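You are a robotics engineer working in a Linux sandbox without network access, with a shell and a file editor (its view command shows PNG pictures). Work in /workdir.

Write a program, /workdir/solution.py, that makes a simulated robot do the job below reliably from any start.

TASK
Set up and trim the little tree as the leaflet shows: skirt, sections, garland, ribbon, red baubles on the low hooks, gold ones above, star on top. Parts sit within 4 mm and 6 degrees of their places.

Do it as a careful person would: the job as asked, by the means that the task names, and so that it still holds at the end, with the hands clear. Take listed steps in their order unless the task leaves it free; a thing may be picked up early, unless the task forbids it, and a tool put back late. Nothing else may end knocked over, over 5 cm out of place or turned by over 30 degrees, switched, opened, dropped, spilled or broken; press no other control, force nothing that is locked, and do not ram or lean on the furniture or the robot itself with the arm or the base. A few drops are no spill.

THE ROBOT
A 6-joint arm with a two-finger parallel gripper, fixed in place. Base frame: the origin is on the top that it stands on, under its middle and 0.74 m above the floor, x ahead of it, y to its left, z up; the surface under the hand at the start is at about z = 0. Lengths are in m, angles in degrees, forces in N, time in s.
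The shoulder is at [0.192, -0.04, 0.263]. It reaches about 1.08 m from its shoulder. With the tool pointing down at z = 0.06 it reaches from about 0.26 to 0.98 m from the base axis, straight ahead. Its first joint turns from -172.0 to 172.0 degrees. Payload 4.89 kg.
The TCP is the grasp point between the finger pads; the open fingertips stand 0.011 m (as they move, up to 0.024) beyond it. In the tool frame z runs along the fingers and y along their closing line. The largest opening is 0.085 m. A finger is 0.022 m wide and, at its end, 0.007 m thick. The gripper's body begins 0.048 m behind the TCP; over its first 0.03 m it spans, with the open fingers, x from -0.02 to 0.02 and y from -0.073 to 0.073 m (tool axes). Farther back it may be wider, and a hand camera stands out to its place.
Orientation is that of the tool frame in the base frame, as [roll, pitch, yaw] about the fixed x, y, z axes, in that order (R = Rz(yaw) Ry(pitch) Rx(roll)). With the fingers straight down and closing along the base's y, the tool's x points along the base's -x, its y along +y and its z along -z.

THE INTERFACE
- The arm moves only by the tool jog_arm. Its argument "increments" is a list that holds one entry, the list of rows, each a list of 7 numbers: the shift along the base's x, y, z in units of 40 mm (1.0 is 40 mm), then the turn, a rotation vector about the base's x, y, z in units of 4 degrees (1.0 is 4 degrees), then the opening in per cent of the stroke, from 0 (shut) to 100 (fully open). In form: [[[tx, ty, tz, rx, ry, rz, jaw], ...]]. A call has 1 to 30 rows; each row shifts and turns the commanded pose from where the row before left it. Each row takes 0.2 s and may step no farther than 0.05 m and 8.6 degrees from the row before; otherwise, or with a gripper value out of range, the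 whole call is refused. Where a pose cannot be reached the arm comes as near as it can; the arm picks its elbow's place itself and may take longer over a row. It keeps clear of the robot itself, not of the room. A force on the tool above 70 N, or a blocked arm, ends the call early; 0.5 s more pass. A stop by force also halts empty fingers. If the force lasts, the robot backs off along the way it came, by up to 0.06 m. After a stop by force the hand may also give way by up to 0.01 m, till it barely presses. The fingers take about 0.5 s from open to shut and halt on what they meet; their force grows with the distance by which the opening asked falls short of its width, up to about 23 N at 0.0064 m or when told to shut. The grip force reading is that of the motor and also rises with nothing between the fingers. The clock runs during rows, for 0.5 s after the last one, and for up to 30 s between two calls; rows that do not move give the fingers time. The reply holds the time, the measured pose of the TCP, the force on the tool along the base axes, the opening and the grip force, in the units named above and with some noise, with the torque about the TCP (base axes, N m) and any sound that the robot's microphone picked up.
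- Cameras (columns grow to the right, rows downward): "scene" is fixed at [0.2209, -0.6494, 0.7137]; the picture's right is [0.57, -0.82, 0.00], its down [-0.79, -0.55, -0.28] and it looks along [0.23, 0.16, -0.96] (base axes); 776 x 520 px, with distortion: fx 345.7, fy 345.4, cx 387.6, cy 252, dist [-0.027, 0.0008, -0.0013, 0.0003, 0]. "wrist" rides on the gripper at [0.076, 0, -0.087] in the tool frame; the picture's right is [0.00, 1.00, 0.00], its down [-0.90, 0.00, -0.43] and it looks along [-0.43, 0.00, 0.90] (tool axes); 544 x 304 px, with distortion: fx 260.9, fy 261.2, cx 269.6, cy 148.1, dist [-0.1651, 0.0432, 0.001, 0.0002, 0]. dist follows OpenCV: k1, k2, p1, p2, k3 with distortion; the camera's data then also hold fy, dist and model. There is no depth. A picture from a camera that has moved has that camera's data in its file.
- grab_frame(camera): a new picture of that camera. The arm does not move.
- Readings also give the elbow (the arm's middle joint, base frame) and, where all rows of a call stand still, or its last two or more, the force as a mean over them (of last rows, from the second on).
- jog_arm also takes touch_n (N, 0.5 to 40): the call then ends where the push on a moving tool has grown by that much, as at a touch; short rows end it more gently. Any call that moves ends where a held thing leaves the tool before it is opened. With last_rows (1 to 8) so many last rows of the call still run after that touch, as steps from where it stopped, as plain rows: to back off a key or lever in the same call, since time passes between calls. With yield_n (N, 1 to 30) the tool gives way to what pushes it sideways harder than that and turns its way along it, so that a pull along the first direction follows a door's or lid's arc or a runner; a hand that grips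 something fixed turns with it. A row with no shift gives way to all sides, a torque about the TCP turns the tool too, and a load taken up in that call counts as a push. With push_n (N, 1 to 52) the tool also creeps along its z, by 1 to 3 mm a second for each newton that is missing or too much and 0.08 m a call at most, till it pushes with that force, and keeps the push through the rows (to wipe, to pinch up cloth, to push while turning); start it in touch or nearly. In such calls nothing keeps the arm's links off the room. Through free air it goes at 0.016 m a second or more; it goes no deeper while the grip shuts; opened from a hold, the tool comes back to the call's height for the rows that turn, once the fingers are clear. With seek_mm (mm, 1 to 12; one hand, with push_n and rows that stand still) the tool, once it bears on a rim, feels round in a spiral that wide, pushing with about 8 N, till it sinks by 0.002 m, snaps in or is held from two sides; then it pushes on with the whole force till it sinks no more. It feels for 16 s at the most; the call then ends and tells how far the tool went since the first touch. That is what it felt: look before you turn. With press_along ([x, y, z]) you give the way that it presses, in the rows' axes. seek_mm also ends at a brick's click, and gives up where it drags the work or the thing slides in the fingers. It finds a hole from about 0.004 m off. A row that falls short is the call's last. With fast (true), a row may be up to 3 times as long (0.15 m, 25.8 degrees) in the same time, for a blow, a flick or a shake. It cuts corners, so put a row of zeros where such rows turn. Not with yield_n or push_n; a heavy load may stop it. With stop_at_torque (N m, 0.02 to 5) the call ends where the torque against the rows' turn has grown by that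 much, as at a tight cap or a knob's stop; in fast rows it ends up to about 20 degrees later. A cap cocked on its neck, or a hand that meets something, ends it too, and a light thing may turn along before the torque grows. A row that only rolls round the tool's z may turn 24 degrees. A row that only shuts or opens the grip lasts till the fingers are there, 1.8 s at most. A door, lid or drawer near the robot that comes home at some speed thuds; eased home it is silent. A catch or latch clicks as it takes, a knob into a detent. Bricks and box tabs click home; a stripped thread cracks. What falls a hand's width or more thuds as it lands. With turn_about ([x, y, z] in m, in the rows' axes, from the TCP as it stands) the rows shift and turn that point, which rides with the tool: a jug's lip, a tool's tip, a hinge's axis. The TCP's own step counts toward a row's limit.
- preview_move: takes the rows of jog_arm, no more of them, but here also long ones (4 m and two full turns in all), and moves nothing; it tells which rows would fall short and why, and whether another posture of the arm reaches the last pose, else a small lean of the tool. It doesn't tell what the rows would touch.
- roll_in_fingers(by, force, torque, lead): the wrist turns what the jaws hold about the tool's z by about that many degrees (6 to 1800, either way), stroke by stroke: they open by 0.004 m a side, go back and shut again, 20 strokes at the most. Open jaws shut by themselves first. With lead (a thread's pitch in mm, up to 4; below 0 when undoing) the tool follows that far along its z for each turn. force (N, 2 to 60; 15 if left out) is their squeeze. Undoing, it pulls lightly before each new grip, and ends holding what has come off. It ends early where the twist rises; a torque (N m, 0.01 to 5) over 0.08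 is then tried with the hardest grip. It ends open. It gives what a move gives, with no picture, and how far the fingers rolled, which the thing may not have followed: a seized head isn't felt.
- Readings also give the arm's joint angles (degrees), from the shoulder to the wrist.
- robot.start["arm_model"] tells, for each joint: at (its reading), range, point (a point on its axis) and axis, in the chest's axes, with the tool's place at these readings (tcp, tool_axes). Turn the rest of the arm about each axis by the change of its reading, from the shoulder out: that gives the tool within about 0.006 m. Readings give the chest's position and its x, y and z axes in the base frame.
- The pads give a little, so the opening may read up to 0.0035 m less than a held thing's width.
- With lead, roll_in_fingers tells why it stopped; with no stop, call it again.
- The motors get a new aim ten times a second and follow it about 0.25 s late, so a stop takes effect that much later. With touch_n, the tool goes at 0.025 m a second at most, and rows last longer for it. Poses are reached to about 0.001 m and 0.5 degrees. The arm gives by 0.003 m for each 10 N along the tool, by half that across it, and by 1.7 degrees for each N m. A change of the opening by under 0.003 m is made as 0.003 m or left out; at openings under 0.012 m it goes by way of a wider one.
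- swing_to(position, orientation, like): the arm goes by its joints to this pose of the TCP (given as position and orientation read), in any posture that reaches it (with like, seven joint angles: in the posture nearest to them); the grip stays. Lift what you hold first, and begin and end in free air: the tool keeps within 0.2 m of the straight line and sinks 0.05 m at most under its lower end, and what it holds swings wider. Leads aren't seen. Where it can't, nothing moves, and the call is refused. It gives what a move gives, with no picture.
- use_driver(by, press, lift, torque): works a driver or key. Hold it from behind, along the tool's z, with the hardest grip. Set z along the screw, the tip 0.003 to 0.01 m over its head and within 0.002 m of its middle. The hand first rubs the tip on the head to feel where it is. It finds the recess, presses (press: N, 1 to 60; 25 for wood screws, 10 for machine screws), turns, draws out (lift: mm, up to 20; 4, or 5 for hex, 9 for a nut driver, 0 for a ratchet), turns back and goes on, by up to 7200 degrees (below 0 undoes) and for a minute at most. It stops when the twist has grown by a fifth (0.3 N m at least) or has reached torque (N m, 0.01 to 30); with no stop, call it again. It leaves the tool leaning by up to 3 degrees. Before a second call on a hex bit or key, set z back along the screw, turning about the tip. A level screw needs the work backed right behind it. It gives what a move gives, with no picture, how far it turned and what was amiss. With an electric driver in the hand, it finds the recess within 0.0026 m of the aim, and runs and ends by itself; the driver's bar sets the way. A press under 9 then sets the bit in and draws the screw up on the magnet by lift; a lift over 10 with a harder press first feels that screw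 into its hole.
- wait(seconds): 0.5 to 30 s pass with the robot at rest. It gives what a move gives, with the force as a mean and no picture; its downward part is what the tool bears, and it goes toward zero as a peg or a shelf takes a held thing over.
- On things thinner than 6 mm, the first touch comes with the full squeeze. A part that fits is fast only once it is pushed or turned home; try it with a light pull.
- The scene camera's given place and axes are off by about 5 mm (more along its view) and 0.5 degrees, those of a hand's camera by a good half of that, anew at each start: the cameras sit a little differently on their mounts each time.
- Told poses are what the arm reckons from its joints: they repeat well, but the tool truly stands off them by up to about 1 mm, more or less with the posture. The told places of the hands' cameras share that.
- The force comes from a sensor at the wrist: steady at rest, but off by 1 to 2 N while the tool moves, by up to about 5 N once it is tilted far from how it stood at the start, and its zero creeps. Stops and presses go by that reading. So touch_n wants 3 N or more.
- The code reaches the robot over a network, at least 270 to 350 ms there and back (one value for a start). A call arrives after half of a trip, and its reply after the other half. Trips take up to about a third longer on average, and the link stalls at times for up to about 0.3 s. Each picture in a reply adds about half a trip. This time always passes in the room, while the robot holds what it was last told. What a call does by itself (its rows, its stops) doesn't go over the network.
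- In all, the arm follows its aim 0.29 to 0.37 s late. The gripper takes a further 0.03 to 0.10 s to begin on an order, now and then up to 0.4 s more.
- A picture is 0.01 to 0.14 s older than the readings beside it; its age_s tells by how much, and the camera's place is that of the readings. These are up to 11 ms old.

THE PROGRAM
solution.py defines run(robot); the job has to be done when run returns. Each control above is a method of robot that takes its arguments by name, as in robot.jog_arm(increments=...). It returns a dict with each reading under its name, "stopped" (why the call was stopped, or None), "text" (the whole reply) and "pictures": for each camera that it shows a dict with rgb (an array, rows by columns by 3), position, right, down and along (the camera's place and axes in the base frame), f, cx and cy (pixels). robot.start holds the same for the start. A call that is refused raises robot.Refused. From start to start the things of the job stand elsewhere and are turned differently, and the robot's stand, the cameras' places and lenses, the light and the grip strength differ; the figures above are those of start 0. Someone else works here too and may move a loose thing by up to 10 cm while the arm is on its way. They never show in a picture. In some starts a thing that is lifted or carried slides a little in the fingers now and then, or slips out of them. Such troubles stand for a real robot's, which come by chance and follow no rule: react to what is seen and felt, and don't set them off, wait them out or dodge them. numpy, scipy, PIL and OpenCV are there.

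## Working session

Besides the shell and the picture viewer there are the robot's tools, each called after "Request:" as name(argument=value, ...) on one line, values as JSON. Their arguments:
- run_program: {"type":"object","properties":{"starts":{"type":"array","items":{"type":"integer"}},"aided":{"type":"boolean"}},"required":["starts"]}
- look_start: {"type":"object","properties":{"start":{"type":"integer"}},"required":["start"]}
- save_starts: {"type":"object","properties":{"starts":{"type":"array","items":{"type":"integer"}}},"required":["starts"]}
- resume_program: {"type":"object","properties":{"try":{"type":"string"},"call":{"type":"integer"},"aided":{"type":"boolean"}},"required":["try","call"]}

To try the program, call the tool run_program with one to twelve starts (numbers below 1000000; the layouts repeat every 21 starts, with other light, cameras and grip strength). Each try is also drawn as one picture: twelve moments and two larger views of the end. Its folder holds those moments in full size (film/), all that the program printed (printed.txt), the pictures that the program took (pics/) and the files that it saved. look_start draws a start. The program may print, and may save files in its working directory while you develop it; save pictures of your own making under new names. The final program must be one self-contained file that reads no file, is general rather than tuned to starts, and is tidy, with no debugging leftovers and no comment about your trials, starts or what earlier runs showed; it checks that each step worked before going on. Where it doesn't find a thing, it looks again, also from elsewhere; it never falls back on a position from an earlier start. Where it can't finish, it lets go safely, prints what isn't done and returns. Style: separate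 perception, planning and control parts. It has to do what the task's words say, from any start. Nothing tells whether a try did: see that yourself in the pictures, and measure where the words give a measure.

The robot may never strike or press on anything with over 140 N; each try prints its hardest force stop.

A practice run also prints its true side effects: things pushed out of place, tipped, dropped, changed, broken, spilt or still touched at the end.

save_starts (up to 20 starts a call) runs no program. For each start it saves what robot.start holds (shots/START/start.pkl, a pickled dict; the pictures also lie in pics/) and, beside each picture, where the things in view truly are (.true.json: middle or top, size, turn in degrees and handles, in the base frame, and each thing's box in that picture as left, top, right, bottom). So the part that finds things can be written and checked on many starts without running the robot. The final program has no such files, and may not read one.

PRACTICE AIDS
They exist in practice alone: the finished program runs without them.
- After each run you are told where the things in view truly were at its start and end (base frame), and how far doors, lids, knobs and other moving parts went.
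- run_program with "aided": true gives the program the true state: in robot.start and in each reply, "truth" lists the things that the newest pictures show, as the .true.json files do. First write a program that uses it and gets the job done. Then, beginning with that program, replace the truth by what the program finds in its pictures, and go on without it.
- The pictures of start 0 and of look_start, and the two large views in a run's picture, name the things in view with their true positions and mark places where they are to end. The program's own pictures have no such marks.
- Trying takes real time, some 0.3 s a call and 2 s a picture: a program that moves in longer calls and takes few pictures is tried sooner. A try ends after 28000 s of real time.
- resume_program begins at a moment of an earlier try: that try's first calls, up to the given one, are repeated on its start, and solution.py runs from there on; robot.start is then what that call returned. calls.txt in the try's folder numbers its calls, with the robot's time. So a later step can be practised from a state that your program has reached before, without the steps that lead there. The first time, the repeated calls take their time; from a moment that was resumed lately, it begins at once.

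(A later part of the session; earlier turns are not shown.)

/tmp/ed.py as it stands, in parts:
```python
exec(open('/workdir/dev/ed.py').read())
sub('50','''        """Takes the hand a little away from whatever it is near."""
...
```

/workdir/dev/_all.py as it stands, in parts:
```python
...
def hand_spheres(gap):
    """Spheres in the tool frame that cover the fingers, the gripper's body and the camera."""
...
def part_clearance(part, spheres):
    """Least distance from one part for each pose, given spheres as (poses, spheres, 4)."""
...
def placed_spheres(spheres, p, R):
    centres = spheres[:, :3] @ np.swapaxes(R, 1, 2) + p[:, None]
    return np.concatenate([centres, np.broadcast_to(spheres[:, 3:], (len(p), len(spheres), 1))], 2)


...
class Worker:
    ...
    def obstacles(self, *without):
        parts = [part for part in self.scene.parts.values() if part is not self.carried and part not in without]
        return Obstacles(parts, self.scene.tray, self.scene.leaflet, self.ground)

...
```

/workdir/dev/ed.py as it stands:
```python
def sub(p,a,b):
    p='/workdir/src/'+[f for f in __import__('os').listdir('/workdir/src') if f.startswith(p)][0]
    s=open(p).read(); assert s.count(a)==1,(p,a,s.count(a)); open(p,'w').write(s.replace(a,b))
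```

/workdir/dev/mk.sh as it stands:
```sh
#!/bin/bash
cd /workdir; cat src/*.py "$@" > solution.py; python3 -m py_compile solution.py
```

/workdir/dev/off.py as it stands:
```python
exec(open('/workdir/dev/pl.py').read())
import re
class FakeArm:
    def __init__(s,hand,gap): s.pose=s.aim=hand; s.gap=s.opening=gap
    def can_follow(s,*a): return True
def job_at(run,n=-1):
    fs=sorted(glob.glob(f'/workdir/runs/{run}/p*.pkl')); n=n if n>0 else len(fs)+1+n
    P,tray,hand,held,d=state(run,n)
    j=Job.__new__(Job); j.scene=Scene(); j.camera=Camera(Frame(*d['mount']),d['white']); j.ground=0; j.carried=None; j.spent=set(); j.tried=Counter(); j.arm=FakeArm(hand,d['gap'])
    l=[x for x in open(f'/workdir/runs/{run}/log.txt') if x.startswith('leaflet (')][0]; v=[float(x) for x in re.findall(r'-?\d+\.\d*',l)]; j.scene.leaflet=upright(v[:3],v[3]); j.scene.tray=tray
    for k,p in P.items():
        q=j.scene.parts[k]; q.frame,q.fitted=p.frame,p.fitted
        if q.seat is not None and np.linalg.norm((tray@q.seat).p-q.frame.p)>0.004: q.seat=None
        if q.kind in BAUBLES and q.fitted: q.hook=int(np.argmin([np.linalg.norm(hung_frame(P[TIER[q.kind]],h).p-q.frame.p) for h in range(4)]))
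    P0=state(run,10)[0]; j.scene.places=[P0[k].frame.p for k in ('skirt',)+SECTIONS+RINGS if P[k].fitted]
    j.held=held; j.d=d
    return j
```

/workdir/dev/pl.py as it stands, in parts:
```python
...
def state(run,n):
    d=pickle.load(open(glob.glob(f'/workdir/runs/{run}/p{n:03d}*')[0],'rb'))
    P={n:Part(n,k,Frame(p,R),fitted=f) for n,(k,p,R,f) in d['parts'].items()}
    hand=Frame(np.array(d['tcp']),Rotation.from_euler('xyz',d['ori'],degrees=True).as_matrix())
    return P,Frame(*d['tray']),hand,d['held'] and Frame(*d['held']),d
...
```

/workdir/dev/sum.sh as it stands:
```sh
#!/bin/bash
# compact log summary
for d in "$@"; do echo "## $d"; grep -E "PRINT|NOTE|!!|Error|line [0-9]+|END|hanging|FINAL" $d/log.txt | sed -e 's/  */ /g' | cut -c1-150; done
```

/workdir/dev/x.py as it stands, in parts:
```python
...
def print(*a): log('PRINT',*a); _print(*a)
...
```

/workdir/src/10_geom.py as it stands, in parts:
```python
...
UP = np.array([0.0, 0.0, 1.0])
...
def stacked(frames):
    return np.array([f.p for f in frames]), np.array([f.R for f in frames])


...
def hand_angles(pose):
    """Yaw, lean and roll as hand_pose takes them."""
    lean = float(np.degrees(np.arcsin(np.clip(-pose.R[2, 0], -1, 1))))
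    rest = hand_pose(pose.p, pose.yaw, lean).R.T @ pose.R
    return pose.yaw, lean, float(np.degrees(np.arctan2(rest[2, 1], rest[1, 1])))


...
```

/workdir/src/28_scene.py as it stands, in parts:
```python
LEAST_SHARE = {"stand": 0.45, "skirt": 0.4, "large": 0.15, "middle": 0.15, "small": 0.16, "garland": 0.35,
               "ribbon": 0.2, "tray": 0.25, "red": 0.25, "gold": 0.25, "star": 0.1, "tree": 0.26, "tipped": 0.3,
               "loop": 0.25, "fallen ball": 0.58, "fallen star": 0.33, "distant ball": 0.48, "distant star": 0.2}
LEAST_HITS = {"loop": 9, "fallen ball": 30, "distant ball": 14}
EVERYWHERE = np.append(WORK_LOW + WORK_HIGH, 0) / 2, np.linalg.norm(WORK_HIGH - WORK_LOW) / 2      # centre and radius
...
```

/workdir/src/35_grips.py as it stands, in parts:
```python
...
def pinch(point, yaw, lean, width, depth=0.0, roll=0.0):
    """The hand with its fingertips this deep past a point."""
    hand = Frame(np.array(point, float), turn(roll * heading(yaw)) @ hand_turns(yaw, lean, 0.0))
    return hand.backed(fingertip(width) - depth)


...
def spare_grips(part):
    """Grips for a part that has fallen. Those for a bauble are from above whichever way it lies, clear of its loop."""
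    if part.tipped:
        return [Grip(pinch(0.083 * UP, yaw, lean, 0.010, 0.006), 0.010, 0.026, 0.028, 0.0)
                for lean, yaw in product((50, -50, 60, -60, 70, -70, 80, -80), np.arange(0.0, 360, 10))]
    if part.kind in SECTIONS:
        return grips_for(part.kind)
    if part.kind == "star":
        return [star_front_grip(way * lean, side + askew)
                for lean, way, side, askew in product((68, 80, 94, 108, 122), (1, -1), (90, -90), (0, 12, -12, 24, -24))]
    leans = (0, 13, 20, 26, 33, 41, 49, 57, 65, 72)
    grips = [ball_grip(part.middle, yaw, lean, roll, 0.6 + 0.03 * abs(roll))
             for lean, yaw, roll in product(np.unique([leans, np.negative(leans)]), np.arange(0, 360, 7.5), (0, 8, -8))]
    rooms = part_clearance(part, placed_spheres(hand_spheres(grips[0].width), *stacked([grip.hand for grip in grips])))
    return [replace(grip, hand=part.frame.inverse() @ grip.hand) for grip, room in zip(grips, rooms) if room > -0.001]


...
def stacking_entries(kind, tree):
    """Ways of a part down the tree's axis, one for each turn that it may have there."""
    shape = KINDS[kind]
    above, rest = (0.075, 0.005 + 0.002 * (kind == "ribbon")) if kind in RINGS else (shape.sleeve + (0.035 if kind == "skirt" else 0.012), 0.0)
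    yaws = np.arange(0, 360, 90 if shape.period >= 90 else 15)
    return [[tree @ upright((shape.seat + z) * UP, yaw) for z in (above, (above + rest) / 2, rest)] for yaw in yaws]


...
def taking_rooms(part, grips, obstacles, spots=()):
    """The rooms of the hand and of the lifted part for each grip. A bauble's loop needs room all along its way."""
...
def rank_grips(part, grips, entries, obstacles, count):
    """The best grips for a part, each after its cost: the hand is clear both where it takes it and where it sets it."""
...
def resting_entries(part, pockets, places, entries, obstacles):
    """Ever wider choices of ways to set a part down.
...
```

```bash
cd /workdir && dev/sum.sh runs/047*; grep -E "fix small|grip small" runs/047_start1/log.txt | cut -c1-170 | head -30; grep -n -B22 -A3 "NOTE slip" runs/047_start3/log.txt | cut -c1-200
```

```text
## runs/047_start1
NOTE rest tilt 0 err -1 -0 -1 y0 tilt 0/0
NOTE found tilt 120 err -4 0 1 y-13 tilt 120/120
NOTE shift small section
 fix small !!NO 0.14/83 [ 0.4066 -0.0483 0.0734] yaw -28.4 tilt 118.4 err -1 0 -1 y13 tilt 118/120 change [-3.3 0.1 1.3] [0. 1.4 0.9]
 fix tipped !!NO 0.24/138 [ 0.4925 -0.0329 0.0558] yaw -112.2 tilt 120.1 
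NOTE rest tilt 0 err 0 -1 -1 y0 tilt 0/0
NOTE found tilt 120 err 0 1 -2 y-1 tilt 120/120
NOTE shift small section
 fix small !!NO 0.00/0 [ 0.4719 -0.0207 0.0725] yaw 62.4 tilt 119.8 err 1 2 -2 y-3 tilt 120/120 change [ 0. -0. -0.] [-0. 0. 0.]
 fix small !!NO 0.00/0 [ 0.4542 -0.0571 0.0306] yaw -0.2 tilt 0.3 err 0 0 3 y-3 tilt 0/3 change [-0. 0. 0.] [-0. -0. -0.]
 fix tipped !!NO 0.28/97 [ 0.4205 -0.055 0.0561] yaw 40.5 tilt 119.9 
NOTE rest tilt 0 err -3 -1 -0 y0 tilt 0/0
NOTE found tilt 120 err -0 -1 -1 y5 tilt 120/120
NOTE shift small section
 fix small !!NO 0.00/0 [ 0.436 -0.1128 0.0741] yaw 18.2 tilt 120.0 err 2 1 -3 y4 tilt 120/120 change [0. 0. 0.] [-0. 0. 0.]
 fix small !!NO 0.00/0 [ 0.4542 -0.056 0.0304] yaw 0.1 tilt 0.2 err -1 0 3 y-1 tilt 0/1 change [-0. -0. 0.] [0. 0. 0.]
 fix tipped !!NO 0.24/97 [ 0.404 -0.0577 0.0559] yaw 48.1 tilt 119.6 
NOTE rest tilt 2 err -3 0 -2 y-0 tilt 2/0
END t 563.4 cpu 127
## runs/047_start2
NOTE rest tilt 0 err -2 0 -1 y1 tilt 0/0
NOTE found tilt 118 err -4 -1 1 y-7 tilt 118/120
NOTE shift small section
 fix small !!NO 0.00/0 [ 0.4733 -0.0957 0.0742] yaw 67.8 tilt 118.3 err 1 5 -0 y-7 tilt 118/120 change [-0. 0. -0.] [-0. 0. -0.]
 fix small !!NO 0.00/0 [ 0.4716 -0.0666 0.0306] yaw -90.1 tilt 0.2 err -1 -2 6 y-1 tilt 0/2 change [ 0. -0. 0.] [ 0. -0. -0.]
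 fix tipped !!NO 0.27/128 [ 0.4579 -0.0192 0.0565] yaw -113.8 tilt 121.4 
 fix tipped !!NO 0.25/157 [ 0.4487 -0.032 0.0556] yaw -29.4 tilt 120.2 
 fix tipped !!NO 0.27/138 [ 0.5005 -0.0295 0.056 ] yaw -170.2 tilt 120.4 
NOTE rest tilt 0 err -3 2 -1 y-0 tilt 0/0
NOTE found tilt 120 err -4 -1 -2 y-9 tilt 120/120
NOTE shift small section
 fix small !!NO 0.00/0 [ 0.5229 -0.0624 0.0735] yaw -127.4 tilt 120.3 err -3 -3 -2 y-11 tilt 120/120 change [0. 0. 0.] [-0. -0. -0.]
 fix small !!NO 0.00/0 [ 0.4715 -0.0675 0.0307] yaw -0.1 tilt 0.2 err 45 -0 -18 y13 tilt 0/64 change [0. 0. 0.] [-0. 0. -0.]
 fix tipped !!NO 0.26/144 [ 0.3114 -0.1009 0.0577] yaw 21.0 tilt 121.8 
 fix tipped !!NO 0.22/103 [ 0.3507 -0.1316 0.0558] yaw 138.2 tilt 120.0 
NOTE rest tilt 0 err -1 -0 -1 y1 tilt 0/0
NOTE found tilt 120 err -2 1 -1 y7 tilt 120/120
NOTE shift small section
 fix small !!NO 0.00/0 [ 0.457 -0.0593 0.0736] yaw -42.5 tilt 119.6 err 3 -3 -1 y8 tilt 120/120 change [ 0. 0. -0.] [-0. 0. 0.]
 fix small !!NO 0.00/0 [ 0.4709 -0.0671 0.0309] yaw 0.4 tilt 0.1 err 1 -0 4 y1 tilt 0/1 change [ 0. -0. 0.] [ 0. 0. -0.]
 fix tipped !!NO 0.28/133 [ 0.4348 -0.043 0.0565] yaw 2.0 tilt 120.1 
NOTE rest tilt 0 err -3 -0 -0 y0 tilt 0/0
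END t 690.3 cpu 197
## runs/047_start3
NOTE rest tilt 0 err 0 1 -0 y1 tilt 0/0
 fix tipped !!NO 0.29/103 [ 0.4429 -0.1683 0.0555] yaw 18.3 tilt 119.5 
 fix small !!NO 0.15/273 [ 0.4693 -0.1423 0.0037] yaw 27.4 tilt 3.4 err -7 10 22 y0 tilt 3/120 
NOTE found tilt 119 err 2 -0 -1 y-8 tilt 119/120
NOTE shift small section
 fix small !!NO 0.00/0 [ 0.4419 -0.1621 0.0727] yaw 14.5 tilt 118.9 err 5 3 -2 y-12 tilt 119/120 change [0. 0. 0.] [ 0. 0. -0.]
 fix small !!NO 0.00/0 [ 0.4649 -0.0837 0.0313] yaw -0.2 tilt 0.1 err 2 1 6 y1 tilt 0/1 change [ 0. -0. 0.] [ 0. -0. -0.]
 fix tipped !!NO 0.28/138 [ 0.4319 -0.1074 0.0561] yaw -3.9 tilt 119.8 
NOTE rest tilt 0 err -1 1 -1 y-0 tilt 0/0
NOTE found tilt 119 err -0 1 -0 y2 tilt 119/120
NOTE shift small section
 fix small !!NO 0.00/0 [ 0.4553 -0.1108 0.0748] yaw 58.6 tilt 119.5 err 3 6 -1 y3 tilt 120/120 change [ 0. 0. -0.] [-0. 0. 0.]
 fix small !!NO 0.00/0 [ 0.4642 -0.0832 0.0307] yaw 0.0 tilt 0.1 err 2 1 5 y-1 tilt 0/1 change [-0. 0. 0.] [-0. 0. -0.]
 fix tipped !!NO 0.25/118 [ 0.4276 -0.0534 0.0557] yaw -2.3 tilt 119.9 
NOTE rest tilt 0 err -1 1 -1 y-0 tilt 0/0
NOTE found tilt 120 err -2 3 1 y-5 tilt 120/120
NOTE shift small section
 fix small !!NO 0.00/0 [ 0.4603 -0.0651 0.0754] yaw -39.7 tilt 120.5 err 4 -3 -1 y-5 tilt 121/120 change [ 0. -0. -0.] [-0. 0. 0.]
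NOTE slip at [ 0.5449 -0.15 0.1576] from [ 0.4606 -0.0648 0.0551]
PRINT Trouble the small section slipped out of the fingers
 fix tipped !!NO 0.27/52 [ 0.6187 -0.0531 0.0558] yaw 27.3 tilt 120.0 
 fix small !!NO 0.05/221 [ 0.6178 -0.0495 -0. ] yaw 2.2 tilt 0.0 err -125 58 758 y1 tilt 0/120 
 fix tipped !!NO 0.19/76 [ 0.6194 -0.0546 0.0559] yaw 28.2 tilt 120.0 
 fix small !!NO 0.03/352 [ 0.6059 -0.0948 -0.0047] yaw -1.1 tilt 4.1 err -141 14 754 y-2 tilt 4/120 
 fix tipped !!NO 0.18/131 [0.3559 0.2547 0.0557] yaw -47.2 tilt 120.0 
 fix small !!NO 0.05/273 [0.3331 0.1579 0.0012] yaw -1.6 tilt 4.8 err -413 263 759 y-3 tilt 5/120 
 fix tipped !!NO 0.11/196 [0.4653 0.1553 0.0558] yaw 142.4 tilt 119.9 
 fix small !!NO 0.04/374 [ 0.2559 0.1546 -0. ] yaw -0.7 tilt 0.0 err -487 263 758 y-2 tilt 0/120 
 fix tipped !!NO 0.18/78 [0.3206 0.1204 0.0556] yaw -174.6 tilt 120.0 
 fix small !!NO 0.06/273 [ 0.4021 0.1517 -0.0081] yaw -4.0 tilt 4.3 err -338 262 750 y-5 tilt 4/120 
 fix tipped !!NO 0.15/157 [0.3239 0.1197 0.056 ] yaw -176.0 tilt 120.1 
 fix small !!NO 0.04/420 [0.4424 0.1442 0. ] yaw 2.6 tilt 0.0 err -301 252 759 y2 tilt 0/120 
 fix tipped !!NO 0.30/123 [ 0.2761 -0.5262 0.0554] yaw -83.3 tilt 119.6 
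 fix small !!NO 0.07/59 [ 0.092 -0.1529 -0. ] yaw -2.1 tilt 0.0 err -651 -45 758 y-3 tilt 0/120 
 fix tipped !!NO 0.21/67 [0.312 0.1693 0.0554] yaw -166.8 tilt 120.0 
 fix small !!NO 0.05/226 [0.4272 0.1509 0.0036] yaw -0.8 tilt 6.3 err -313 264 762 y-2 tilt 6/120 
 fix tipped !!NO 0.11/169 [0.3781 0.1439 0.0561] yaw 36.5 tilt 120.3 
 fix small !!NO 0.04/455 [0.3294 0.1473 0. ] yaw 1.0 tilt 0.0 err -414 255 759 y-0 tilt 0/120 
 fix tipped !!NO 0.20/108 [ 0.2541 -0.5193 0.0553] yaw -35.9 tilt 119.7 
 fix small !!NO 0.05/260 [ 0.2415 -0.5355 0.0474] yaw -2.7 tilt 44.8 err -486 -396 792 y-4 tilt 45/120 
 fix tipped !!NO 0.14/197 [ 0.2736 -0.5082 0.0564] yaw -50.1 tilt 120.2 
 fix small !!NO 0.05/455 [ 0.2803 -0.5495 -0.0059] yaw 4.1 tilt 2.5 err -463 -439 753 y3 tilt 3/120 
 !! preview refused [ 0.143 -0.073 0.16 ]
 !! preview refused [ 0.143 -0.073 0.16 ]
 !! preview refused [ 0.143 -0.073 0.16 ]
 !! preview refused [ 0.143 -0.073 0.16 ]
 !! preview refused [ 0.143 -0.073 0.16 ]
 !! preview refused [0.117 0.108 0.163]
 !! preview refused [0.117 0.108 0.163]
 !! preview refused [ 0.143 -0.073 0.16 ]
 !! preview refused [ 0.143 -0.073 0.16 ]
 !! preview refused [ 0.143 -0.073 0.16 ]
 !! preview refused [ 0.143 -0.073 0.16 ]
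 !! preview refused [ 0.143 -0.073 0.16 ]
 !! preview refused [ 0.189 -0.025 0.141]
 fix tipped !!NO 0.18/146 [ 0.096 -0.1157 0.0547] yaw -46.4 tilt 119.5 
 fix small !!NO 0.02/273 [-0.019 0.0509 -0.0037] yaw 0.7 tilt 3.6 err -759 158 755 y-0 tilt 4/120 
 !! preview refused [ 0.143 -0.073 0.16 ]
 !! preview refused [ 0.143 -0.073 0.16 ]
 !! preview refused [ 0.143 -0.073 0.16 ]
 !! preview refused [ 0.143 -0.073 0.16 ]
 !! preview refused [ 0.143 -0.073 0.16 ]
 !! preview refused [0.097 0.147 0.203]
 !! preview refused [ 0.143 -0.073 0.16 ]
 !! preview refused [ 0.143 -0.073 0.16 ]
 !! preview refused [ 0.143 -0.073 0.16 ]
 !! preview refused [ 0.143 -0.073 0.16 ]
 !! preview refused [ 0.143 -0.073 0.16 ]
 fix tipped !!NO 0.16/173 [ 0.096 -0.1158 0.0547] yaw -46.3 tilt 119.4 
 fix small !!NO 0.02/388 [ 0.0929 -0.1154 0. ] yaw 0.4 tilt 0.0 err -650 -7 759 y-1 tilt 0/120 
 !! preview refused [ 0.091 -0.103 0.16 ]
 !! preview refused [ 0.091 -0.103 0.16 ]
 !! preview refused [ 0.091 -0.103 0.16 ]
 !! preview refused [ 0.091 -0.103 0.16 ]
 !! preview refused [ 0.091 -0.103 0.16 ]
 !! preview refused [ 0.091 -0.103 0.16 ]
 !! preview refused [ 0.091 -0.103 0.16 ]
 !! preview refused [ 0.091 -0.103 0.16 ]
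 !! preview refused [ 0.091 -0.103 0.16 ]
 !! preview refused [ 0.091 -0.103 0.16 ]
 fix tipped !!NO 0.14/117 [0.089 0.0822 0.0555] yaw -51.7 tilt 120.4 
 fix small !!NO 0.03/255 [0.0804 0.0406 0.0049] yaw 1.3 tilt 7.2 err -663 142 763 y0 tilt 7/120 
 !! preview refused [ 0.091 -0.103 0.16 ]
 !! preview refused [ 0.091 -0.103 0.16 ]
 !! preview refused [ 0.091 -0.103 0.16 ]
 !! preview refused [ 0.091 -0.103 0.16 ]
 !! preview refused [ 0.091 -0.103 0.16 ]
 !! preview refused [ 0.091 -0.103 0.16 ]
 !! preview refused [ 0.091 -0.103 0.16 ]
 !! preview refused [ 0.091 -0.103 0.16 ]
 !! preview refused [ 0.091 -0.103 0.16 ]
 !! preview refused [ 0.091 -0.103 0.16 ]
 fix tipped !!NO 0.13/162 [0.111 0.0514 0.0566] yaw -8.2 tilt 120.5 
 fix small !!NO 0.03/443 [ 0.0033 -0.1042 -0.003 ] yaw -0.1 tilt 16.2 err -753 5 753 y-1 tilt 16/120 
PRINT Trouble the small section is not to be found
 fix tipped !!NO 0.24/64 [ 0.5975 -0.0659 0.0554] yaw 28.2 tilt 119.7 
 fix small !!NO 0.04/223 [ 0.5999 -0.1211 -0. ] yaw 0.0 tilt 0.0 err -143 -13 758 y-1 tilt 0/120 
 fix tipped !!NO 0.14/169 [ 0.6283 -0.0319 0.0559] yaw -127.5 tilt 120.0 
 fix small !!NO 0.04/339 [ 0.5973 -0.0687 0. ] yaw 2.5 tilt 0.0 err -146 39 759 y2 tilt 0/120 
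 fix tipped !!NO 0.19/82 [ 0.583 -0.0654 0.0555] yaw 107.2 tilt 119.9 
 fix small !!NO 0.11/126 [ 0.4276 -0.2804 0.0306] yaw -0.1 tilt 36.0 err -322 -144 780 y-1 tilt 36/120 
 fix tipped !!NO 0.19/112 [ 0.0982 -0.1178 0.0546] yaw -46.4 tilt 119.8 
 fix small !!NO 0.03/273 [ 0.0877 0.053 -0.0021] yaw 2.5 tilt 3.1 err -655 158 756 y2 tilt 3/120 
 fix tipped !!NO 0.08/193 [ 0.1363 -0.0114 0.0558] yaw 110.7 tilt 119.7 
 fix small !!NO 0.03/434 [ 0.0787 0.024 -0.0011] yaw -0.6 tilt 12.2 err -674 137 756 y-2 tilt 12/120 
 fix tipped !!NO 0.18/137 [0.0861 0.0871 0.056 ] yaw 61.0 tilt 120.3 
 fix small !!NO 0.04/242 [ 0.1057 0.097 -0. ] yaw -0.4 tilt 0.0 err -637 205 758 y-1 tilt 0/120 
 !! preview refused [0.095 0.117 0.162]
 !! preview refused [0.095 0.117 0.162]
 !! preview refused [0.095 0.117 0.162]
 !! preview refused [0.095 0.117 0.162]
 !! preview refused [0.095 0.117 0.162]
 fix tipped !!NO 0.13/171 [ 0.0981 -0.1309 0.0567] yaw -37.8 tilt 120.8 
 fix small !!NO 0.05/455 [-0.0217 0.0224 -0.009 ] yaw -1.0 tilt 19.9 err -781 129 747 y-2 tilt 20/120 
 fix tipped !!NO 0.20/108 [ 0.2674 -0.5108 0.0557] yaw -82.2 tilt 119.7 
 fix small !!NO 0.06/273 [ 0.2875 -0.5466 0. ] yaw -2.2 tilt 0.0 err -456 -439 759 y-3 tilt 0/120 
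 fix tipped !!NO 0.13/214 [ 0.2457 -0.5243 0.0561] yaw -57.8 tilt 119.5 
 fix small !!NO 0.06/455 [ 0.2824 -0.5495 -0.0072] yaw 2.3 tilt 3.1 err -463 -441 751 y1 tilt 3/120 
 fix tipped !!NO 0.19/113 [ 0.2173 -0.5396 0.055 ] yaw 26.3 tilt 120.9 
 fix small !!NO 0.05/273 [ 0.2712 -0.5532 0.0252] yaw -0.5 tilt 24.0 err -458 -431 779 y-2 tilt 24/120 
 fix tipped !!NO 0.13/230 [ 0.2295 -0.5297 0.0563] yaw -54.3 tilt 120.2 
 fix small !!NO 0.05/455 [ 0.2802 -0.547 -0. ] yaw -1.4 tilt 0.0 err -463 -439 758 y-2 tilt 0/120 
 fix tipped !!NO 0.20/132 [ 0.3127 -0.5207 0.0568] yaw -163.7 tilt 120.4 
 fix small !!NO 0.05/273 [ 0.278 -0.5481 -0. ] yaw -2.5 tilt 0.0 err -465 -440 758 y-3 tilt 0/120 
 fix tipped !!NO 0.16/209 [ 0.3111 -0.5159 0.0562] yaw -158.6 tilt 119.9 
 fix small !!NO 0.05/455 [ 0.2812 -0.5487 -0.0081] yaw -5.0 tilt 3.7 err -459 -440 750 y-6 tilt 4/120 
 fix tipped !!NO 0.23/40 [0.105 0.1879 0.0555] yaw -24.8 tilt 120.1 
 fix small !!NO 0.14/53 [ 0.1483 0.1946 -0.0049] yaw 19.6 tilt 3.3 err -595 300 753 y-9 tilt 3/120 
 fix tipped !!NO 0.23/40 [0.105 0.1879 0.0555] yaw -24.8 tilt 120.1 
 fix small !!NO 0.14/53 [ 0.1483 0.1946 -0.0049] yaw 19.6 tilt 3.3 err -595 300 753 y-9 tilt 3/120 
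PRINT Trouble the small section is not to be found
 fix tipped !!NO 0.20/120 [ 0.5878 -0.086 0.0561] yaw -121.0 tilt 120.5 
 fix small !!NO 0.03/213 [ 0.5964 -0.1429 0. ] yaw 0.1 tilt 0.0 err -147 -35 759 y-1 tilt 0/120 
 fix tipped !!NO 0.19/134 [ 0.575 -0.1551 0.0562] yaw -92.6 tilt 120.2 
 fix small !!NO 0.04/387 [ 0.5907 -0.1117 0.0053] yaw -0.5 tilt 1.9 err -151 -3 764 y-2 tilt 2/120 
 fix tipped !!NO 0.27/47 [ 0.6743 -0.1155 0.0554] yaw -163.0 tilt 120.1 
 fix small !!NO 0.07/273 [ 0.6274 0.0021 -0.0094] yaw 1.9 tilt 10.8 err -124 105 748 y1 tilt 11/120 
 fix tipped !!NO 0.12/183 [ 0.6482 -0.0233 0.0562] yaw -133.9 tilt 120.2 
 fix small !!NO 0.06/371 [ 0.6237 -0.0888 0. ] yaw -1.5 tilt 0.0 err -119 19 759 y-3 tilt 0/120 
 fix tipped !!NO 0.20/78 [ 0.6622 -0.4981 0.0559] yaw -125.1 tilt 120.3 
 fix small !!NO 0.06/273 [ 0.6379 -0.3738 -0. ] yaw 2.0 tilt 0.0 err -105 -266 758 y1 tilt 0/120 
 fix tipped !!NO 0.17/158 [ 0.7014 -0.4473 0.0555] yaw -99.6 tilt 119.6 
 fix small !!NO 0.06/455 [ 0.6422 -0.3859 0.0018] yaw 1.8 tilt 2.4 err -99 -279 760 y1 tilt 2/120 
 fix tipped !!NO 0.26/128 [ 0.2774 -0.5293 0.056 ] yaw -88.1 tilt 120.0 
 fix small !!NO 0.06/273 [ 0.2802 -0.5508 -0.0067] yaw 2.7 tilt 1.8 err -464 -443 752 y2 tilt 2/120 
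 fix tipped !!NO 0.23/98 [ 0.2702 -0.5101 0.0551] yaw -84.3 tilt 119.6 
 fix small !!NO 0.06/273 [ 0.2884 -0.5469 0. ] yaw -2.4 tilt 0.0 err -455 -439 759 y-3 tilt 0/120 
 fix tipped !!NO 0.14/215 [ 0.2664 -0.5121 0.0539] yaw -81.7 tilt 118.5 
 fix small !!NO 0.06/455 [ 0.2813 -0.548 -0.007 ] yaw 0.1 tilt 2.6 err -462 -438 751 y-1 tilt 3/120 
 fix tipped !!NO 0.21/96 [ 0.2936 -0.5422 0.0557] yaw 5.1 tilt 119.9 
 fix small !!NO 0.05/273 [ 0.2807 -0.5468 0. ] yaw -3.8 tilt 0.0 err -462 -439 759 y-5 tilt 0/120 
 fix tipped !!NO 0.13/210 [ 0.27 -0.5103 0.0545] yaw -92.5 tilt 119.1 
 fix small !!NO 0.04/455 [ 0.2832 -0.5481 -0.0045] yaw -1.4 tilt 3.9 err -463 -439 754 y-2 tilt 4/120 
 !! preview refused [ 0.14 -0.089 0.16 ]
 !! preview refused [ 0.14 -0.089 0.16 ]
 !! preview refused [ 0.14 -0.089 0.16 ]
 !! preview refused [ 0.14 -0.089 0.16 ]
 !! preview refused [ 0.14 -0.089 0.16 ]
 !! preview refused [ 0.087 -0.119 0.16 ]
 !! preview refused [ 0.087 -0.119 0.16 ]
 !! preview refused [ 0.087 -0.119 0.16 ]
 !! preview refused [ 0.087 -0.119 0.16 ]
 !! preview refused [ 0.087 -0.119 0.16 ]
 !! preview refused [ 0.115 -0.108 0.16 ]
 !! preview refused [ 0.115 -0.108 0.16 ]
 !! preview refused [ 0.115 -0.108 0.16 ]
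 !! preview refused [ 0.115 -0.108 0.16 ]
 !! preview refused [ 0.115 -0.108 0.16 ]
 fix tipped !!NO 0.12/148 [ 0.0705 -0.1274 0.0557] yaw 61.3 tilt 120.1 
 fix small !!NO 0.03/247 [-0.0003 0.0712 -0.0004] yaw -1.3 tilt 4.4 err -747 178 758 y-2 tilt 4/120 
 !! preview refused [ 0.115 -0.108 0.16 ]
 !! preview refused [ 0.115 -0.108 0.16 ]
 !! preview refused [ 0.115 -0.108 0.16 ]
 !! preview refused [ 0.115 -0.108 0.16 ]
 !! preview refused [ 0.115 -0.108 0.16 ]
 fix tipped !!NO 0.14/139 [ 0.1127 -0.109 0.0557] yaw -62.6 tilt 120.6 
 fix small !!NO 0.03/334 [ 0.0925 -0.1282 -0.0016] yaw 0.8 tilt 3.5 err -648 -21 757 y-0 tilt 3/120 
 !! preview refused [ 0.091 -0.107 0.16 ]
 !! preview refused [ 0.091 -0.107 0.16 ]
 !! preview refused [ 0.091 -0.107 0.16 ]
 !! preview refused [ 0.091 -0.107 0.16 ]
 !! preview refused [ 0.091 -0.107 0.16 ]
 !! preview refused [0.118 0.107 0.16 ]
 !! preview refused [0.118 0.107 0.16 ]
 !! preview refused [0.118 0.107 0.16 ]
 !! preview refused [0.118 0.107 0.16 ]
 !! preview refused [0.118 0.107 0.16 ]
 !! preview refused [0.089 0.116 0.163]
 !! preview refused [0.089 0.116 0.163]
 !! preview refused [0.089 0.116 0.163]
 !! preview refused [0.089 0.116 0.163]
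 !! preview refused [0.089 0.116 0.163]
 !! preview refused [ 0.091 -0.107 0.16 ]
 !! preview refused [ 0.091 -0.107 0.16 ]
 !! preview refused [ 0.091 -0.107 0.16 ]
 !! preview refused [ 0.091 -0.107 0.16 ]
 !! preview refused [ 0.091 -0.107 0.16 ]
 fix tipped !!NO 0.16/78 [ 0.0486 -0.0037 0.056 ] yaw -132.0 tilt 120.1 
 fix small !!NO 0.04/214 [ 0.1401 -0.0832 0. ] yaw 0.3 tilt 0.0 err -603 25 759 y-1 tilt 0/120 
 !! preview refused [ 0.091 -0.107 0.16 ]
 !! preview refused [ 0.091 -0.107 0.16 ]
 !! preview refused [ 0.091 -0.107 0.16 ]
 !! preview refused [ 0.091 -0.107 0.16 ]
 !! preview refused [ 0.091 -0.107 0.16 ]
 !! preview refused [ 0.091 -0.107 0.16 ]
 !! preview refused [ 0.091 -0.107 0.16 ]
 !! preview refused [ 0.091 -0.107 0.16 ]
 !! preview refused [ 0.091 -0.107 0.16 ]
 !! preview refused [ 0.091 -0.107 0.16 ]
 fix tipped !!NO 0.08/224 [0.0172 0.1561 0.0553] yaw -54.6 tilt 119.7 
 fix small !!NO 0.03/402 [0.0901 0.0913 0.0019] yaw -0.7 tilt 2.1 err -652 198 760 y-2 tilt 2/120 
PRINT Fail the small section is not to be found
END t 2130.4 cpu 830
     fix small OK 0.44/182 [ 0.452  -0.0528 -0.    ] yaw 5.2 tilt 0.0 err -4 1 -1 y0 tilt 0/0 
     fix small OK 0.47/182 [ 0.454  -0.0563 -0.    ] yaw 5.2 tilt 0.0 err -2 -2 -1 y0 tilt 0/0 
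     fix small OK 0.45/91 [ 0.4548 -0.0542 -0.    ] yaw 5.4 tilt 0.0 err -1 -0 -1 y0 tilt 0/0 
   grip small section [-120.   -0.    0.] world [-115.    0.   -0.]
     fix small OK 0.31/91 [ 0.455 -0.055 -0.   ] yaw 5.1 tilt 0.0 err -1 -1 -1 y0 tilt 0/0 
     fix small OK 0.37/74 [ 0.4543 -0.0548  0.0204] yaw 5.3 tilt 0.4 err -1 -1 1 y0 tilt 0/0 change [-0.3  0.3  0.1] [0.4 0.  0.3]
   grip small section [ 0. 60. -0.] world [154. -60.  -0.]
     fix small OK 0.44/55 [ 0.4071 -0.0478  0.0564] yaw -26.2 tilt 120.0 err -2 0 1 y-12 tilt 120/120 
     fix small !!NO 0.14/83 [ 0.4066 -0.0483  0.0734] yaw -28.4 tilt 118.4 err -1 0 -1 y13 tilt 118/120 change [-3.3  0.1  1.3] [0.  1.4 0.9]
     fix small OK 0.17/83 [ 0.4519 -0.0569  0.0313] yaw -1.8 tilt 1.0 err -1 -1 -2 y-1 tilt 1/1 change [-1.9 -0.4  0.4] [-0.4  0.9 -1.7]
     fix small OK 0.29/273 [ 0.4544 -0.0569 -0.    ] yaw 1.6 tilt 0.0 err 0 -1 -1 y0 tilt 0/0 
   grip small section [-120.   -0.    0.] world [-118.   -0.   -0.]
     fix small OK 0.30/91 [ 0.453  -0.0574 -0.    ] yaw 1.9 tilt 0.0 err -1 -1 -1 y0 tilt 0/0 
     fix small OK 0.41/75 [ 0.452  -0.0573  0.0208] yaw 2.5 tilt 0.8 err -1 -1 0 y1 tilt 1/0 change [-1.   1.   0.2] [0.  0.9 0.5]
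   grip small section [180. -80.   0.] world [62. 40. -0.]
     fix small OK 0.50/31 [ 0.4715 -0.0216  0.0535] yaw 62.6 tilt 120.1 err 1 1 -2 y-1 tilt 120/120 
     fix small !!NO 0.00/0 [ 0.4719 -0.0207  0.0725] yaw 62.4 tilt 119.8 err 1 2 -2 y-3 tilt 120/120 change [ 0. -0. -0.] [-0.  0.  0.]
     fix small !!NO 0.00/0 [ 0.4542 -0.0571  0.0306] yaw -0.2 tilt 0.3 err 0 0 3 y-3 tilt 0/3 change [-0.  0.  0.] [-0. -0. -0.]
     fix small OK 0.34/273 [ 0.45   -0.0573  0.    ] yaw 3.5 tilt 0.0 err -3 -1 -0 y0 tilt 0/0 
   grip small section [-120.   -0.    0.] world [-117.   -0.    0.]
     fix small OK 0.33/91 [ 0.4514 -0.0585  0.    ] yaw 3.4 tilt 0.0 err -2 -3 -0 y0 tilt 0/0 
     fix small OK 0.42/74 [ 0.452  -0.0567  0.019 ] yaw 3.3 tilt 1.4 err -1 -2 -0 y0 tilt 1/0 change [ 1.1  2.  -0.6] [ 1.4 -0.8 -0.2]
   grip small section [180. -80.   0.] world [19. 40.  0.]
     fix small OK 0.61/30 [ 0.4363 -0.1126  0.0541] yaw 18.1 tilt 120.3 err 3 -1 -2 y4 tilt 120/120 
     fix small !!NO 0.00/0 [ 0.436  -0.1128  0.0741] yaw 18.2 tilt 120.0 err 2 1 -3 y4 tilt 120/120 change [0. 0. 0.] [-0.  0.  0.]
     fix small !!NO 0.00/0 [ 0.4542 -0.056   0.0304] yaw 0.1 tilt 0.2 err -1 0 3 y-1 tilt 0/1 change [-0. -0.  0.] [0. 0. 0.]
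     fix small OK 0.32/273 [ 0.4536 -0.0578 -0.0015] yaw 0.9 tilt 2.0 err -3 0 -2 y-0 tilt 2/0 
110-     shut to 0.0099
111-  # p042_small_take_gauge t 422.7 hand [ 0.461 -0.084  0.12 ] [-118.   -0.    0.]
112-     fix small OK 0.40/74 [ 0.4622 -0.0833  0.0203] yaw 1.6 tilt 0.5 err -0 1 -0 y1 tilt 1/0 change [0.9 0.9 0.2] [ 0.4 -0.4 -0.4]
113-  # p043_small_locate_sight t 438.6 hand [ 0.483 -0.147  0.169] [-74.  20.   0.]
114-  # p044_small_locate_sight t 442.7 hand [ 0.419 -0.132  0.169] [-133.   20.    0.]
115-  # p045_small_locate_sight t 452.6 hand [ 0.53  -0.099  0.169] [-14.  20.  -0.]
116-     fix tipped OK 0.47/149 [ 0.4576 -0.0601  0.0544] yaw -41.0 tilt 119.6  
117-  # p046_small_locate_sight t 464.4 hand [ 0.536 -0.087  0.193] [-14.  20.   0.]
118-  # p047_small_locate_sight t 468.5 hand [ 0.518 -0.023  0.193] [46. 20. -0.]
119-  # p048_small_locate_sight t 478.5 hand [ 0.49  -0.136  0.193] [-74.  20.   0.]
120-     fix tipped OK 0.50/157 [ 0.4541 -0.0594  0.0567] yaw -39.6 tilt 120.2  
121-NOTE found tilt 120 err -2 3 1 y-5 tilt 120/120
122-NOTE shift small section
123-   grip small section [180. -80.   0.] world [-39.  40.   0.]
124-  # p049_small_take_close_on t 491.7 hand [ 0.542 -0.131  0.063] [-39.  40.   0.]
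125-     fix small OK 0.62/30 [ 0.4606 -0.0648  0.0551] yaw -40.2 tilt 120.3 err 5 -3 -1 y-5 tilt 120/120 
126-     jog {'touch_n': 5} t 494.6 [0.5347, -0.1263, 0.0421] left [0.2 0.1 0.3] F [-1.5, -1.2, -1.6] gap 0.0275 None
127-     jog {'touch_n': 5} t 498.3 [0.5254, -0.1176, 0.0275] left [-0.4 -0.3 -0.3] F [-0.8, -1.5, -1.9] gap 0.0275 None
128-     shut to 0.0099
129-  # p050_small_take_gauge t 502.0 hand [ 0.525 -0.118  0.047] [-39.  40.   0.]
130-     fix small !!NO 0.00/0 [ 0.4603 -0.0651  0.0754] yaw -39.7 tilt 120.5 err 4 -3 -1 y-5 tilt 121/120 change [ 0. -0. -0.] [-0.  0.  0.]
131-     jog {} t 505.3 [0.5449, -0.1502, 0.1578] left [-62.3  66.9 -40.6] F [-0.7, -0.6, -1.2] gap 0.0 stopped in row 6: the held thing left the tool; the commanded pose is 
132:NOTE slip at [ 0.5449 -0.15    0.1576] from [ 0.4606 -0.0648  0.0551]
133-PRINT Trouble the small section slipped out of the fingers
134-     jog {'touch_n': 10} t 509.8 [0.5451, -0.1501, 0.1976] left [-0.2  0.1  0. ] F [-1.1, -0.3, -1.7] gap 0.0 None
135-  # p051_small_locate_sight t 512.2 hand [ 0.534 -0.135  0.169] [-54.  20.   0.]
```

```bash
cd /workdir && grep -h "fix tipped OK" runs/047*/log.txt | awk '{print $4}' | tr '\n' ' '; cat > /tmp/e.py <<'EOF'
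exec(open('/workdir/dev/ed.py').read())
sub('28','"tipped": 0.3,','"tipped": 0.34,')
sub('35','''pinch(0.083 * UP, yaw, lean, 0.010, 0.006), 0.010, 0.026, 0.028, 0.0)
                for lean, yaw in product((50, -50, 60, -60, 70, -70, 80, -80), np.arange(0.0, 360, 10))]''','''pinch(0.078 * UP, yaw, lean, 0.010, 0.007), 0.010, 0.026, 0.028, 0.05 * abs(lean))
                for lean, yaw in product((50, -50, 60, -60, 70, -70), np.arange(0.0, 360, 10))]''')
EOF
python3 /tmp/e.py; dev/mk.sh dev/x.py dev/tip.py; cat > /tmp/t15.py <<'EOF'
exec(open('/workdir/dev/off.py').read())
for run in ('047_start1','047_start2','047_start3'):
  for f in sorted(glob.glob(f'/workdir/runs/{run}/p*take_close_on.pkl')):
    n=int(os.path.basename(f)[1:4]); j=job_at(run,n); part=j.scene.parts['small']
    if not part.tipped: continue
    places=[state(run,10)[0]['small'].frame.p]; ents=stacking_entries('small',j.tree)
    rests=resting_entries(part,[],places,ents,j.obstacles(part))[0]
    g=spare_grips(part); r=rank_grips(part,g,rests,j.obstacles(part),3)
    print(run,n,[(round(c,1),np.round(hand_angles(x.hand)).tolist(),np.round(1000*taking_rooms(part,[x],j.obstacles(part))[0,0],1),np.round(1000*part_clearance(part,placed_spheres(hand_spheres(0.01),*stacked([part.frame@x.hand])))[0],1)) for c,x in r[:2]])
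EOF
python3 -c "import os;exec(open('/tmp/t15.py').read())"
```

```text
0.52/147 0.47/158 0.36/125 0.53/153 0.45/128 0.36/103 0.42/108 0.43/108 0.31/108 0.32/108 0.42/72 0.34/103 0.45/120 0.51/163 0.39/132 0.47/153 0.37/200 0.47/137 0.46/132 0.47/106 0.47/149 0.50/157 0.32/41 0.33/41 0.50/41 0.58/22 0.58/26 0.58/26 0.33/68 0.32/66 0.61/27 0.57/27 0.37/56 0.48/26 0.47/26 0.31/39 0.55/52 0.47/52 0.32/100 0.60/26 0.55/25 0.60/26 0.64/26 047_start1 19 [(np.float64(4.5), [0.0, 60.0, -0.0], np.float64(5.4), np.float64(-0.1)), (np.float64(4.9), [10.0, 60.0, 0.0], np.float64(3.0), np.float64(-0.1))]
047_start1 33 [(np.float64(5.3), [0.0, 60.0, -0.0], np.float64(2.1), np.float64(-0.1)), (np.float64(5.6), [180.0, -70.0, -0.0], np.float64(2.4), np.float64(-0.0))]
047_start1 47 [(np.float64(4.9), [0.0, 60.0, -0.0], np.float64(3.4), np.float64(-0.1)), (np.float64(5.3), [180.0, -70.0, -0.0], np.float64(3.7), np.float64(-0.0))]
047_start2 19 [(np.float64(4.8), [180.0, -70.0, -0.0], np.float64(6.4), np.float64(-0.0)), (np.float64(5.0), [0.0, 70.0, -0.0], np.float64(6.4), np.float64(-0.0))]
047_start2 50 [(np.float64(5.7), [0.0, 70.0, -0.0], np.float64(2.6), np.float64(-0.0)), (np.float64(6.0), [10.0, 60.0, 0.0], np.float64(0.3), np.float64(-0.1))]
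047_start2 67 [(np.float64(4.7), [0.0, 60.0, -0.0], np.float64(4.1), np.float64(-0.1)), (np.float64(5.1), [180.0, -70.0, -0.0], np.float64(4.3), np.float64(-0.0))]
047_start3 21 [(np.float64(4.7), [0.0, 60.0, -0.0], np.float64(4.0), np.float64(-0.1)), (np.float64(5.1), [180.0, -70.0, -0.0], np.float64(4.3), np.float64(-0.0))]
047_start3 35 [(np.float64(4.9), [180.0, -70.0, -0.0], np.float64(5.3), np.float64(-0.0)), (np.float64(5.1), [10.0, 60.0, 0.0], np.float64(2.5), np.float64(-0.1))]
047_start3 49 [(np.float64(4.5), [0.0, 60.0, -0.0], np.float64(5.3), np.float64(-0.1)), (np.float64(5.0), [10.0, 60.0, 0.0], np.float64(2.9), np.float64(-0.1))]
```

```bash
cd /workdir && cat > /tmp/e.py <<'EOF'
exec(open('/workdir/dev/ed.py').read())
sub('28','LEAST_HITS = {"loop": 9,','LEAST_HITS = {"tipped": 28, "loop": 9,')
EOF
python3 /tmp/e.py; dev/mk.sh dev/x.py dev/tip.py
```

```text
(no output)
```

Request:
run_program(starts=[3,4], aided=true)

```text
start 3: the program ran to its end; ended at 512 s after 219 calls; force stops 0; side effects: none; picture: runs/048_start3/film.png
truly, at the start (base frame, m): little tree stand middle [0.28, -0.55, 0.047], turned 74.0 degrees; mini red bauble middle [0.259, -0.377, 0.034], turned 105.0 degrees; mini red bauble middle [0.247, -0.332, 0.034], turned 105.0 degrees; large tree section middle [0.307, -0.967, 0.047], turned 100.0 degrees; mini red bauble middle [0.235, -0.288, 0.034], turned 105.0 degrees; mini red bauble middle [0.224, -0.243, 0.034], turned 105.0 degrees; small tree section middle [0.465, -0.083, 0.05], turned 108.0 degrees; mini gold bauble middle [0.214, -0.388, 0.034], turned 105.0 degrees; mini gold bauble middle [0.203, -0.344, 0.034], turned 105.0 degrees; wired bead garland middle [0.209, -0.718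, 0.005], turned 92.0 degrees; mini gold bauble middle [0.191, -0.299, 0.034], turned 105.0 degrees; mini gold bauble middle [0.179, -0.255, 0.034], turned 105.0 degrees; middle tree section middle [0.433, -0.319, 0.044], turned 91.0 degrees; wired ribbon hoop middle [0.296, -0.083, 0.009], turned 82.0 degrees; star topper middle [0.189, -0.201, 0.049], turned 105.0 degrees; little tree skirt middle [0.435, -0.725, 0.022], turned 90.0 degrees
truly, at the end (base frame, m): little tree stand middle [0.28, -0.55, 0.047], turned 74.0 degrees; large tree section middle [0.307, -0.967, 0.047], turned 100.0 degrees; small tree section middle [0.464, -0.081, 0.05], turned 55.0 degrees; wired bead garland middle [0.209, -0.718, 0.005], turned 92.0 degrees; middle tree section middle [0.433, -0.319, 0.044], turned 91.0 degrees; wired ribbon hoop middle [0.296, -0.083, 0.009], turned 82.0 degrees; star topper middle [0.189, -0.201, 0.049], turned 105.0 degrees; little tree skirt middle [0.435, -0.725, 0.022], turned 90.0 degrees; bauble holder middle [0.213, -0.293, 0.014], turned 105.0 degrees

start 4: the program ran to its end; ended at 476 s after 195 calls; force stops 0; side effects: none; picture: runs/048_start4/film.png
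truly, at the start (base frame, m): little tree stand middle [0.373, -0.485, 0.047], turned 88.0 degrees; mini red bauble middle [0.187, -0.36, 0.034], turned 68.0 degrees; mini red bauble middle [0.205, -0.317, 0.034], turned 68.0 degrees; large tree section middle [0.324, -0.922, 0.047], turned 113.0 degrees; mini red bauble middle [0.222, -0.275, 0.034], turned 68.0 degrees; mini red bauble middle [0.24, -0.232, 0.034], turned 68.0 degrees; small tree section middle [0.456, -0.065, 0.05], turned 93.0 degrees; mini gold bauble middle [0.145, -0.343, 0.034], turned 68.0 degrees; mini gold bauble middle [0.162, -0.3, 0.034], turned 68.0 degrees; wired bead garland middle [0.217, -0.651, 0.005], turned 93.0 degrees; mini gold bauble middle [0.18, -0.257, 0.034], turned 68.0 degrees; mini gold bauble middle [0.197, -0.215, 0.034], turned 68.0 degrees; middle tree section middle [0.432, -0.27, 0.044], turned 92.0 degrees; wired ribbon hoop middle [0.303, -0.048, 0.009], turned 94.0 degrees; star topper middle [0.237, -0.177, 0.049], turned 68.0 degrees; little tree skirt middle [0.422, -0.641, 0.022], turned 90.0 degrees
truly, at the end (base frame, m): little tree stand middle [0.373, -0.485, 0.047], turned 88.0 degrees; large tree section middle [0.324, -0.922, 0.047], turned 113.0 degrees; mini red bauble middle [0.24, -0.232, 0.034], turned 68.0 degrees; small tree section middle [0.451, -0.066, 0.05], turned -139.0 degrees; mini gold bauble middle [0.145, -0.343, 0.034], turned 68.0 degrees; mini gold bauble middle [0.162, -0.3, 0.034], turned 68.0 degrees; wired bead garland middle [0.217, -0.651, 0.005], turned 93.0 degrees; mini gold bauble middle [0.18, -0.257, 0.034], turned 68.0 degrees; mini gold bauble middle [0.197, -0.215, 0.034], turned 68.0 degrees; middle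 tree section middle [0.432, -0.27, 0.044], turned 92.0 degrees; wired ribbon hoop middle [0.285, -0.053, 0.009], turned 90.0 degrees; star topper middle [0.237, -0.177, 0.049], turned 68.0 degrees; little tree skirt middle [0.422, -0.641, 0.022], turned 90.0 degrees; bauble holder middle [0.201, -0.266, 0.014], turned 68.0 degrees
```

```bash
cd /workdir && dev/sum.sh runs/048* | grep -v -E "fix tipped|preview" | cut -c1-120 | head -50
```

```text
## runs/048_start3
NOTE rest tilt 0 err 1 1 -1 y0 tilt 0/0
NOTE found tilt 120 err -2 1 1 y-9 tilt 120/120
NOTE shift small section
NOTE rest tilt 0 err 1 -0 -1 y0 tilt 0/0
NOTE found tilt 119 err -1 1 0 y11 tilt 119/120
NOTE shift small section
NOTE rest tilt 0 err 0 -0 -0 y1 tilt 0/0
NOTE found tilt 119 err -0 -1 -1 y10 tilt 119/120
NOTE shift small section
 fix small !!NO 0.04/17 [ 0.4647 -0.0853 0.032 ] yaw -90.1 tilt 1.1 err -0 8 5 y-6 tilt 1/11 change [1.4 0.1 0. ] [ 0. -
NOTE rest tilt 0 err 1 2 -1 y0 tilt 0/0
END t 510.8 cpu 119
## runs/048_start4
NOTE rest tilt 0 err 0 -1 -1 y0 tilt 0/0
 !! MOVED p013_small_locate_sight wired ribbon hoop [-18. -5. 0. -4.] 0
NOTE found tilt 2 err 2 -0 -2 y-0 tilt 2/0
NOTE rest tilt 0 err -1 -0 -1 y-0 tilt 0/0
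NOTE found tilt 119 err -1 -1 -0 y-2 tilt 119/120
NOTE shift small section
NOTE rest tilt 0 err 2 -1 -1 y1 tilt 0/0
NOTE found tilt 119 err -3 1 -0 y-6 tilt 119/120
NOTE shift small section
NOTE rest tilt 0 err 1 -0 -1 y1 tilt 0/0
END t 475.3 cpu 111
```

```bash
cd /workdir && dev/mk.sh && cp -r src /tmp/src_049 && ls runs/048_start4 | grep -v pkl; ls dev
```

```text
calls.txt
film
film.png
log.txt
pics
printed.txt
solution.py
_all.py
a1.py
a2.py
base.py
drop.py
e1.py
e2.py
e3.py
e4.py
e5.py
e6.py
e7.py
e8.py
e9.py
ed.py
gauge.pkl
geo.py
land.py
lib.py
mk.sh
mock.py
mounts.pkl
off.py
pl.py
rect.py
rs.py
self.pkl
sheet.py
state.py
sum.sh
t.py
t1.py
t2.py
t_cost.py
t_gauge.py
t_loop.py
t_meas.py
t_plan.py
t_plan2.py
t_prev.py
t_sec.py
t_self.py
t_self2.py
t_self3.py
t_self4.py
t_self5.py
t_star.py
tip.py
tr.py
x.py
y.py
```

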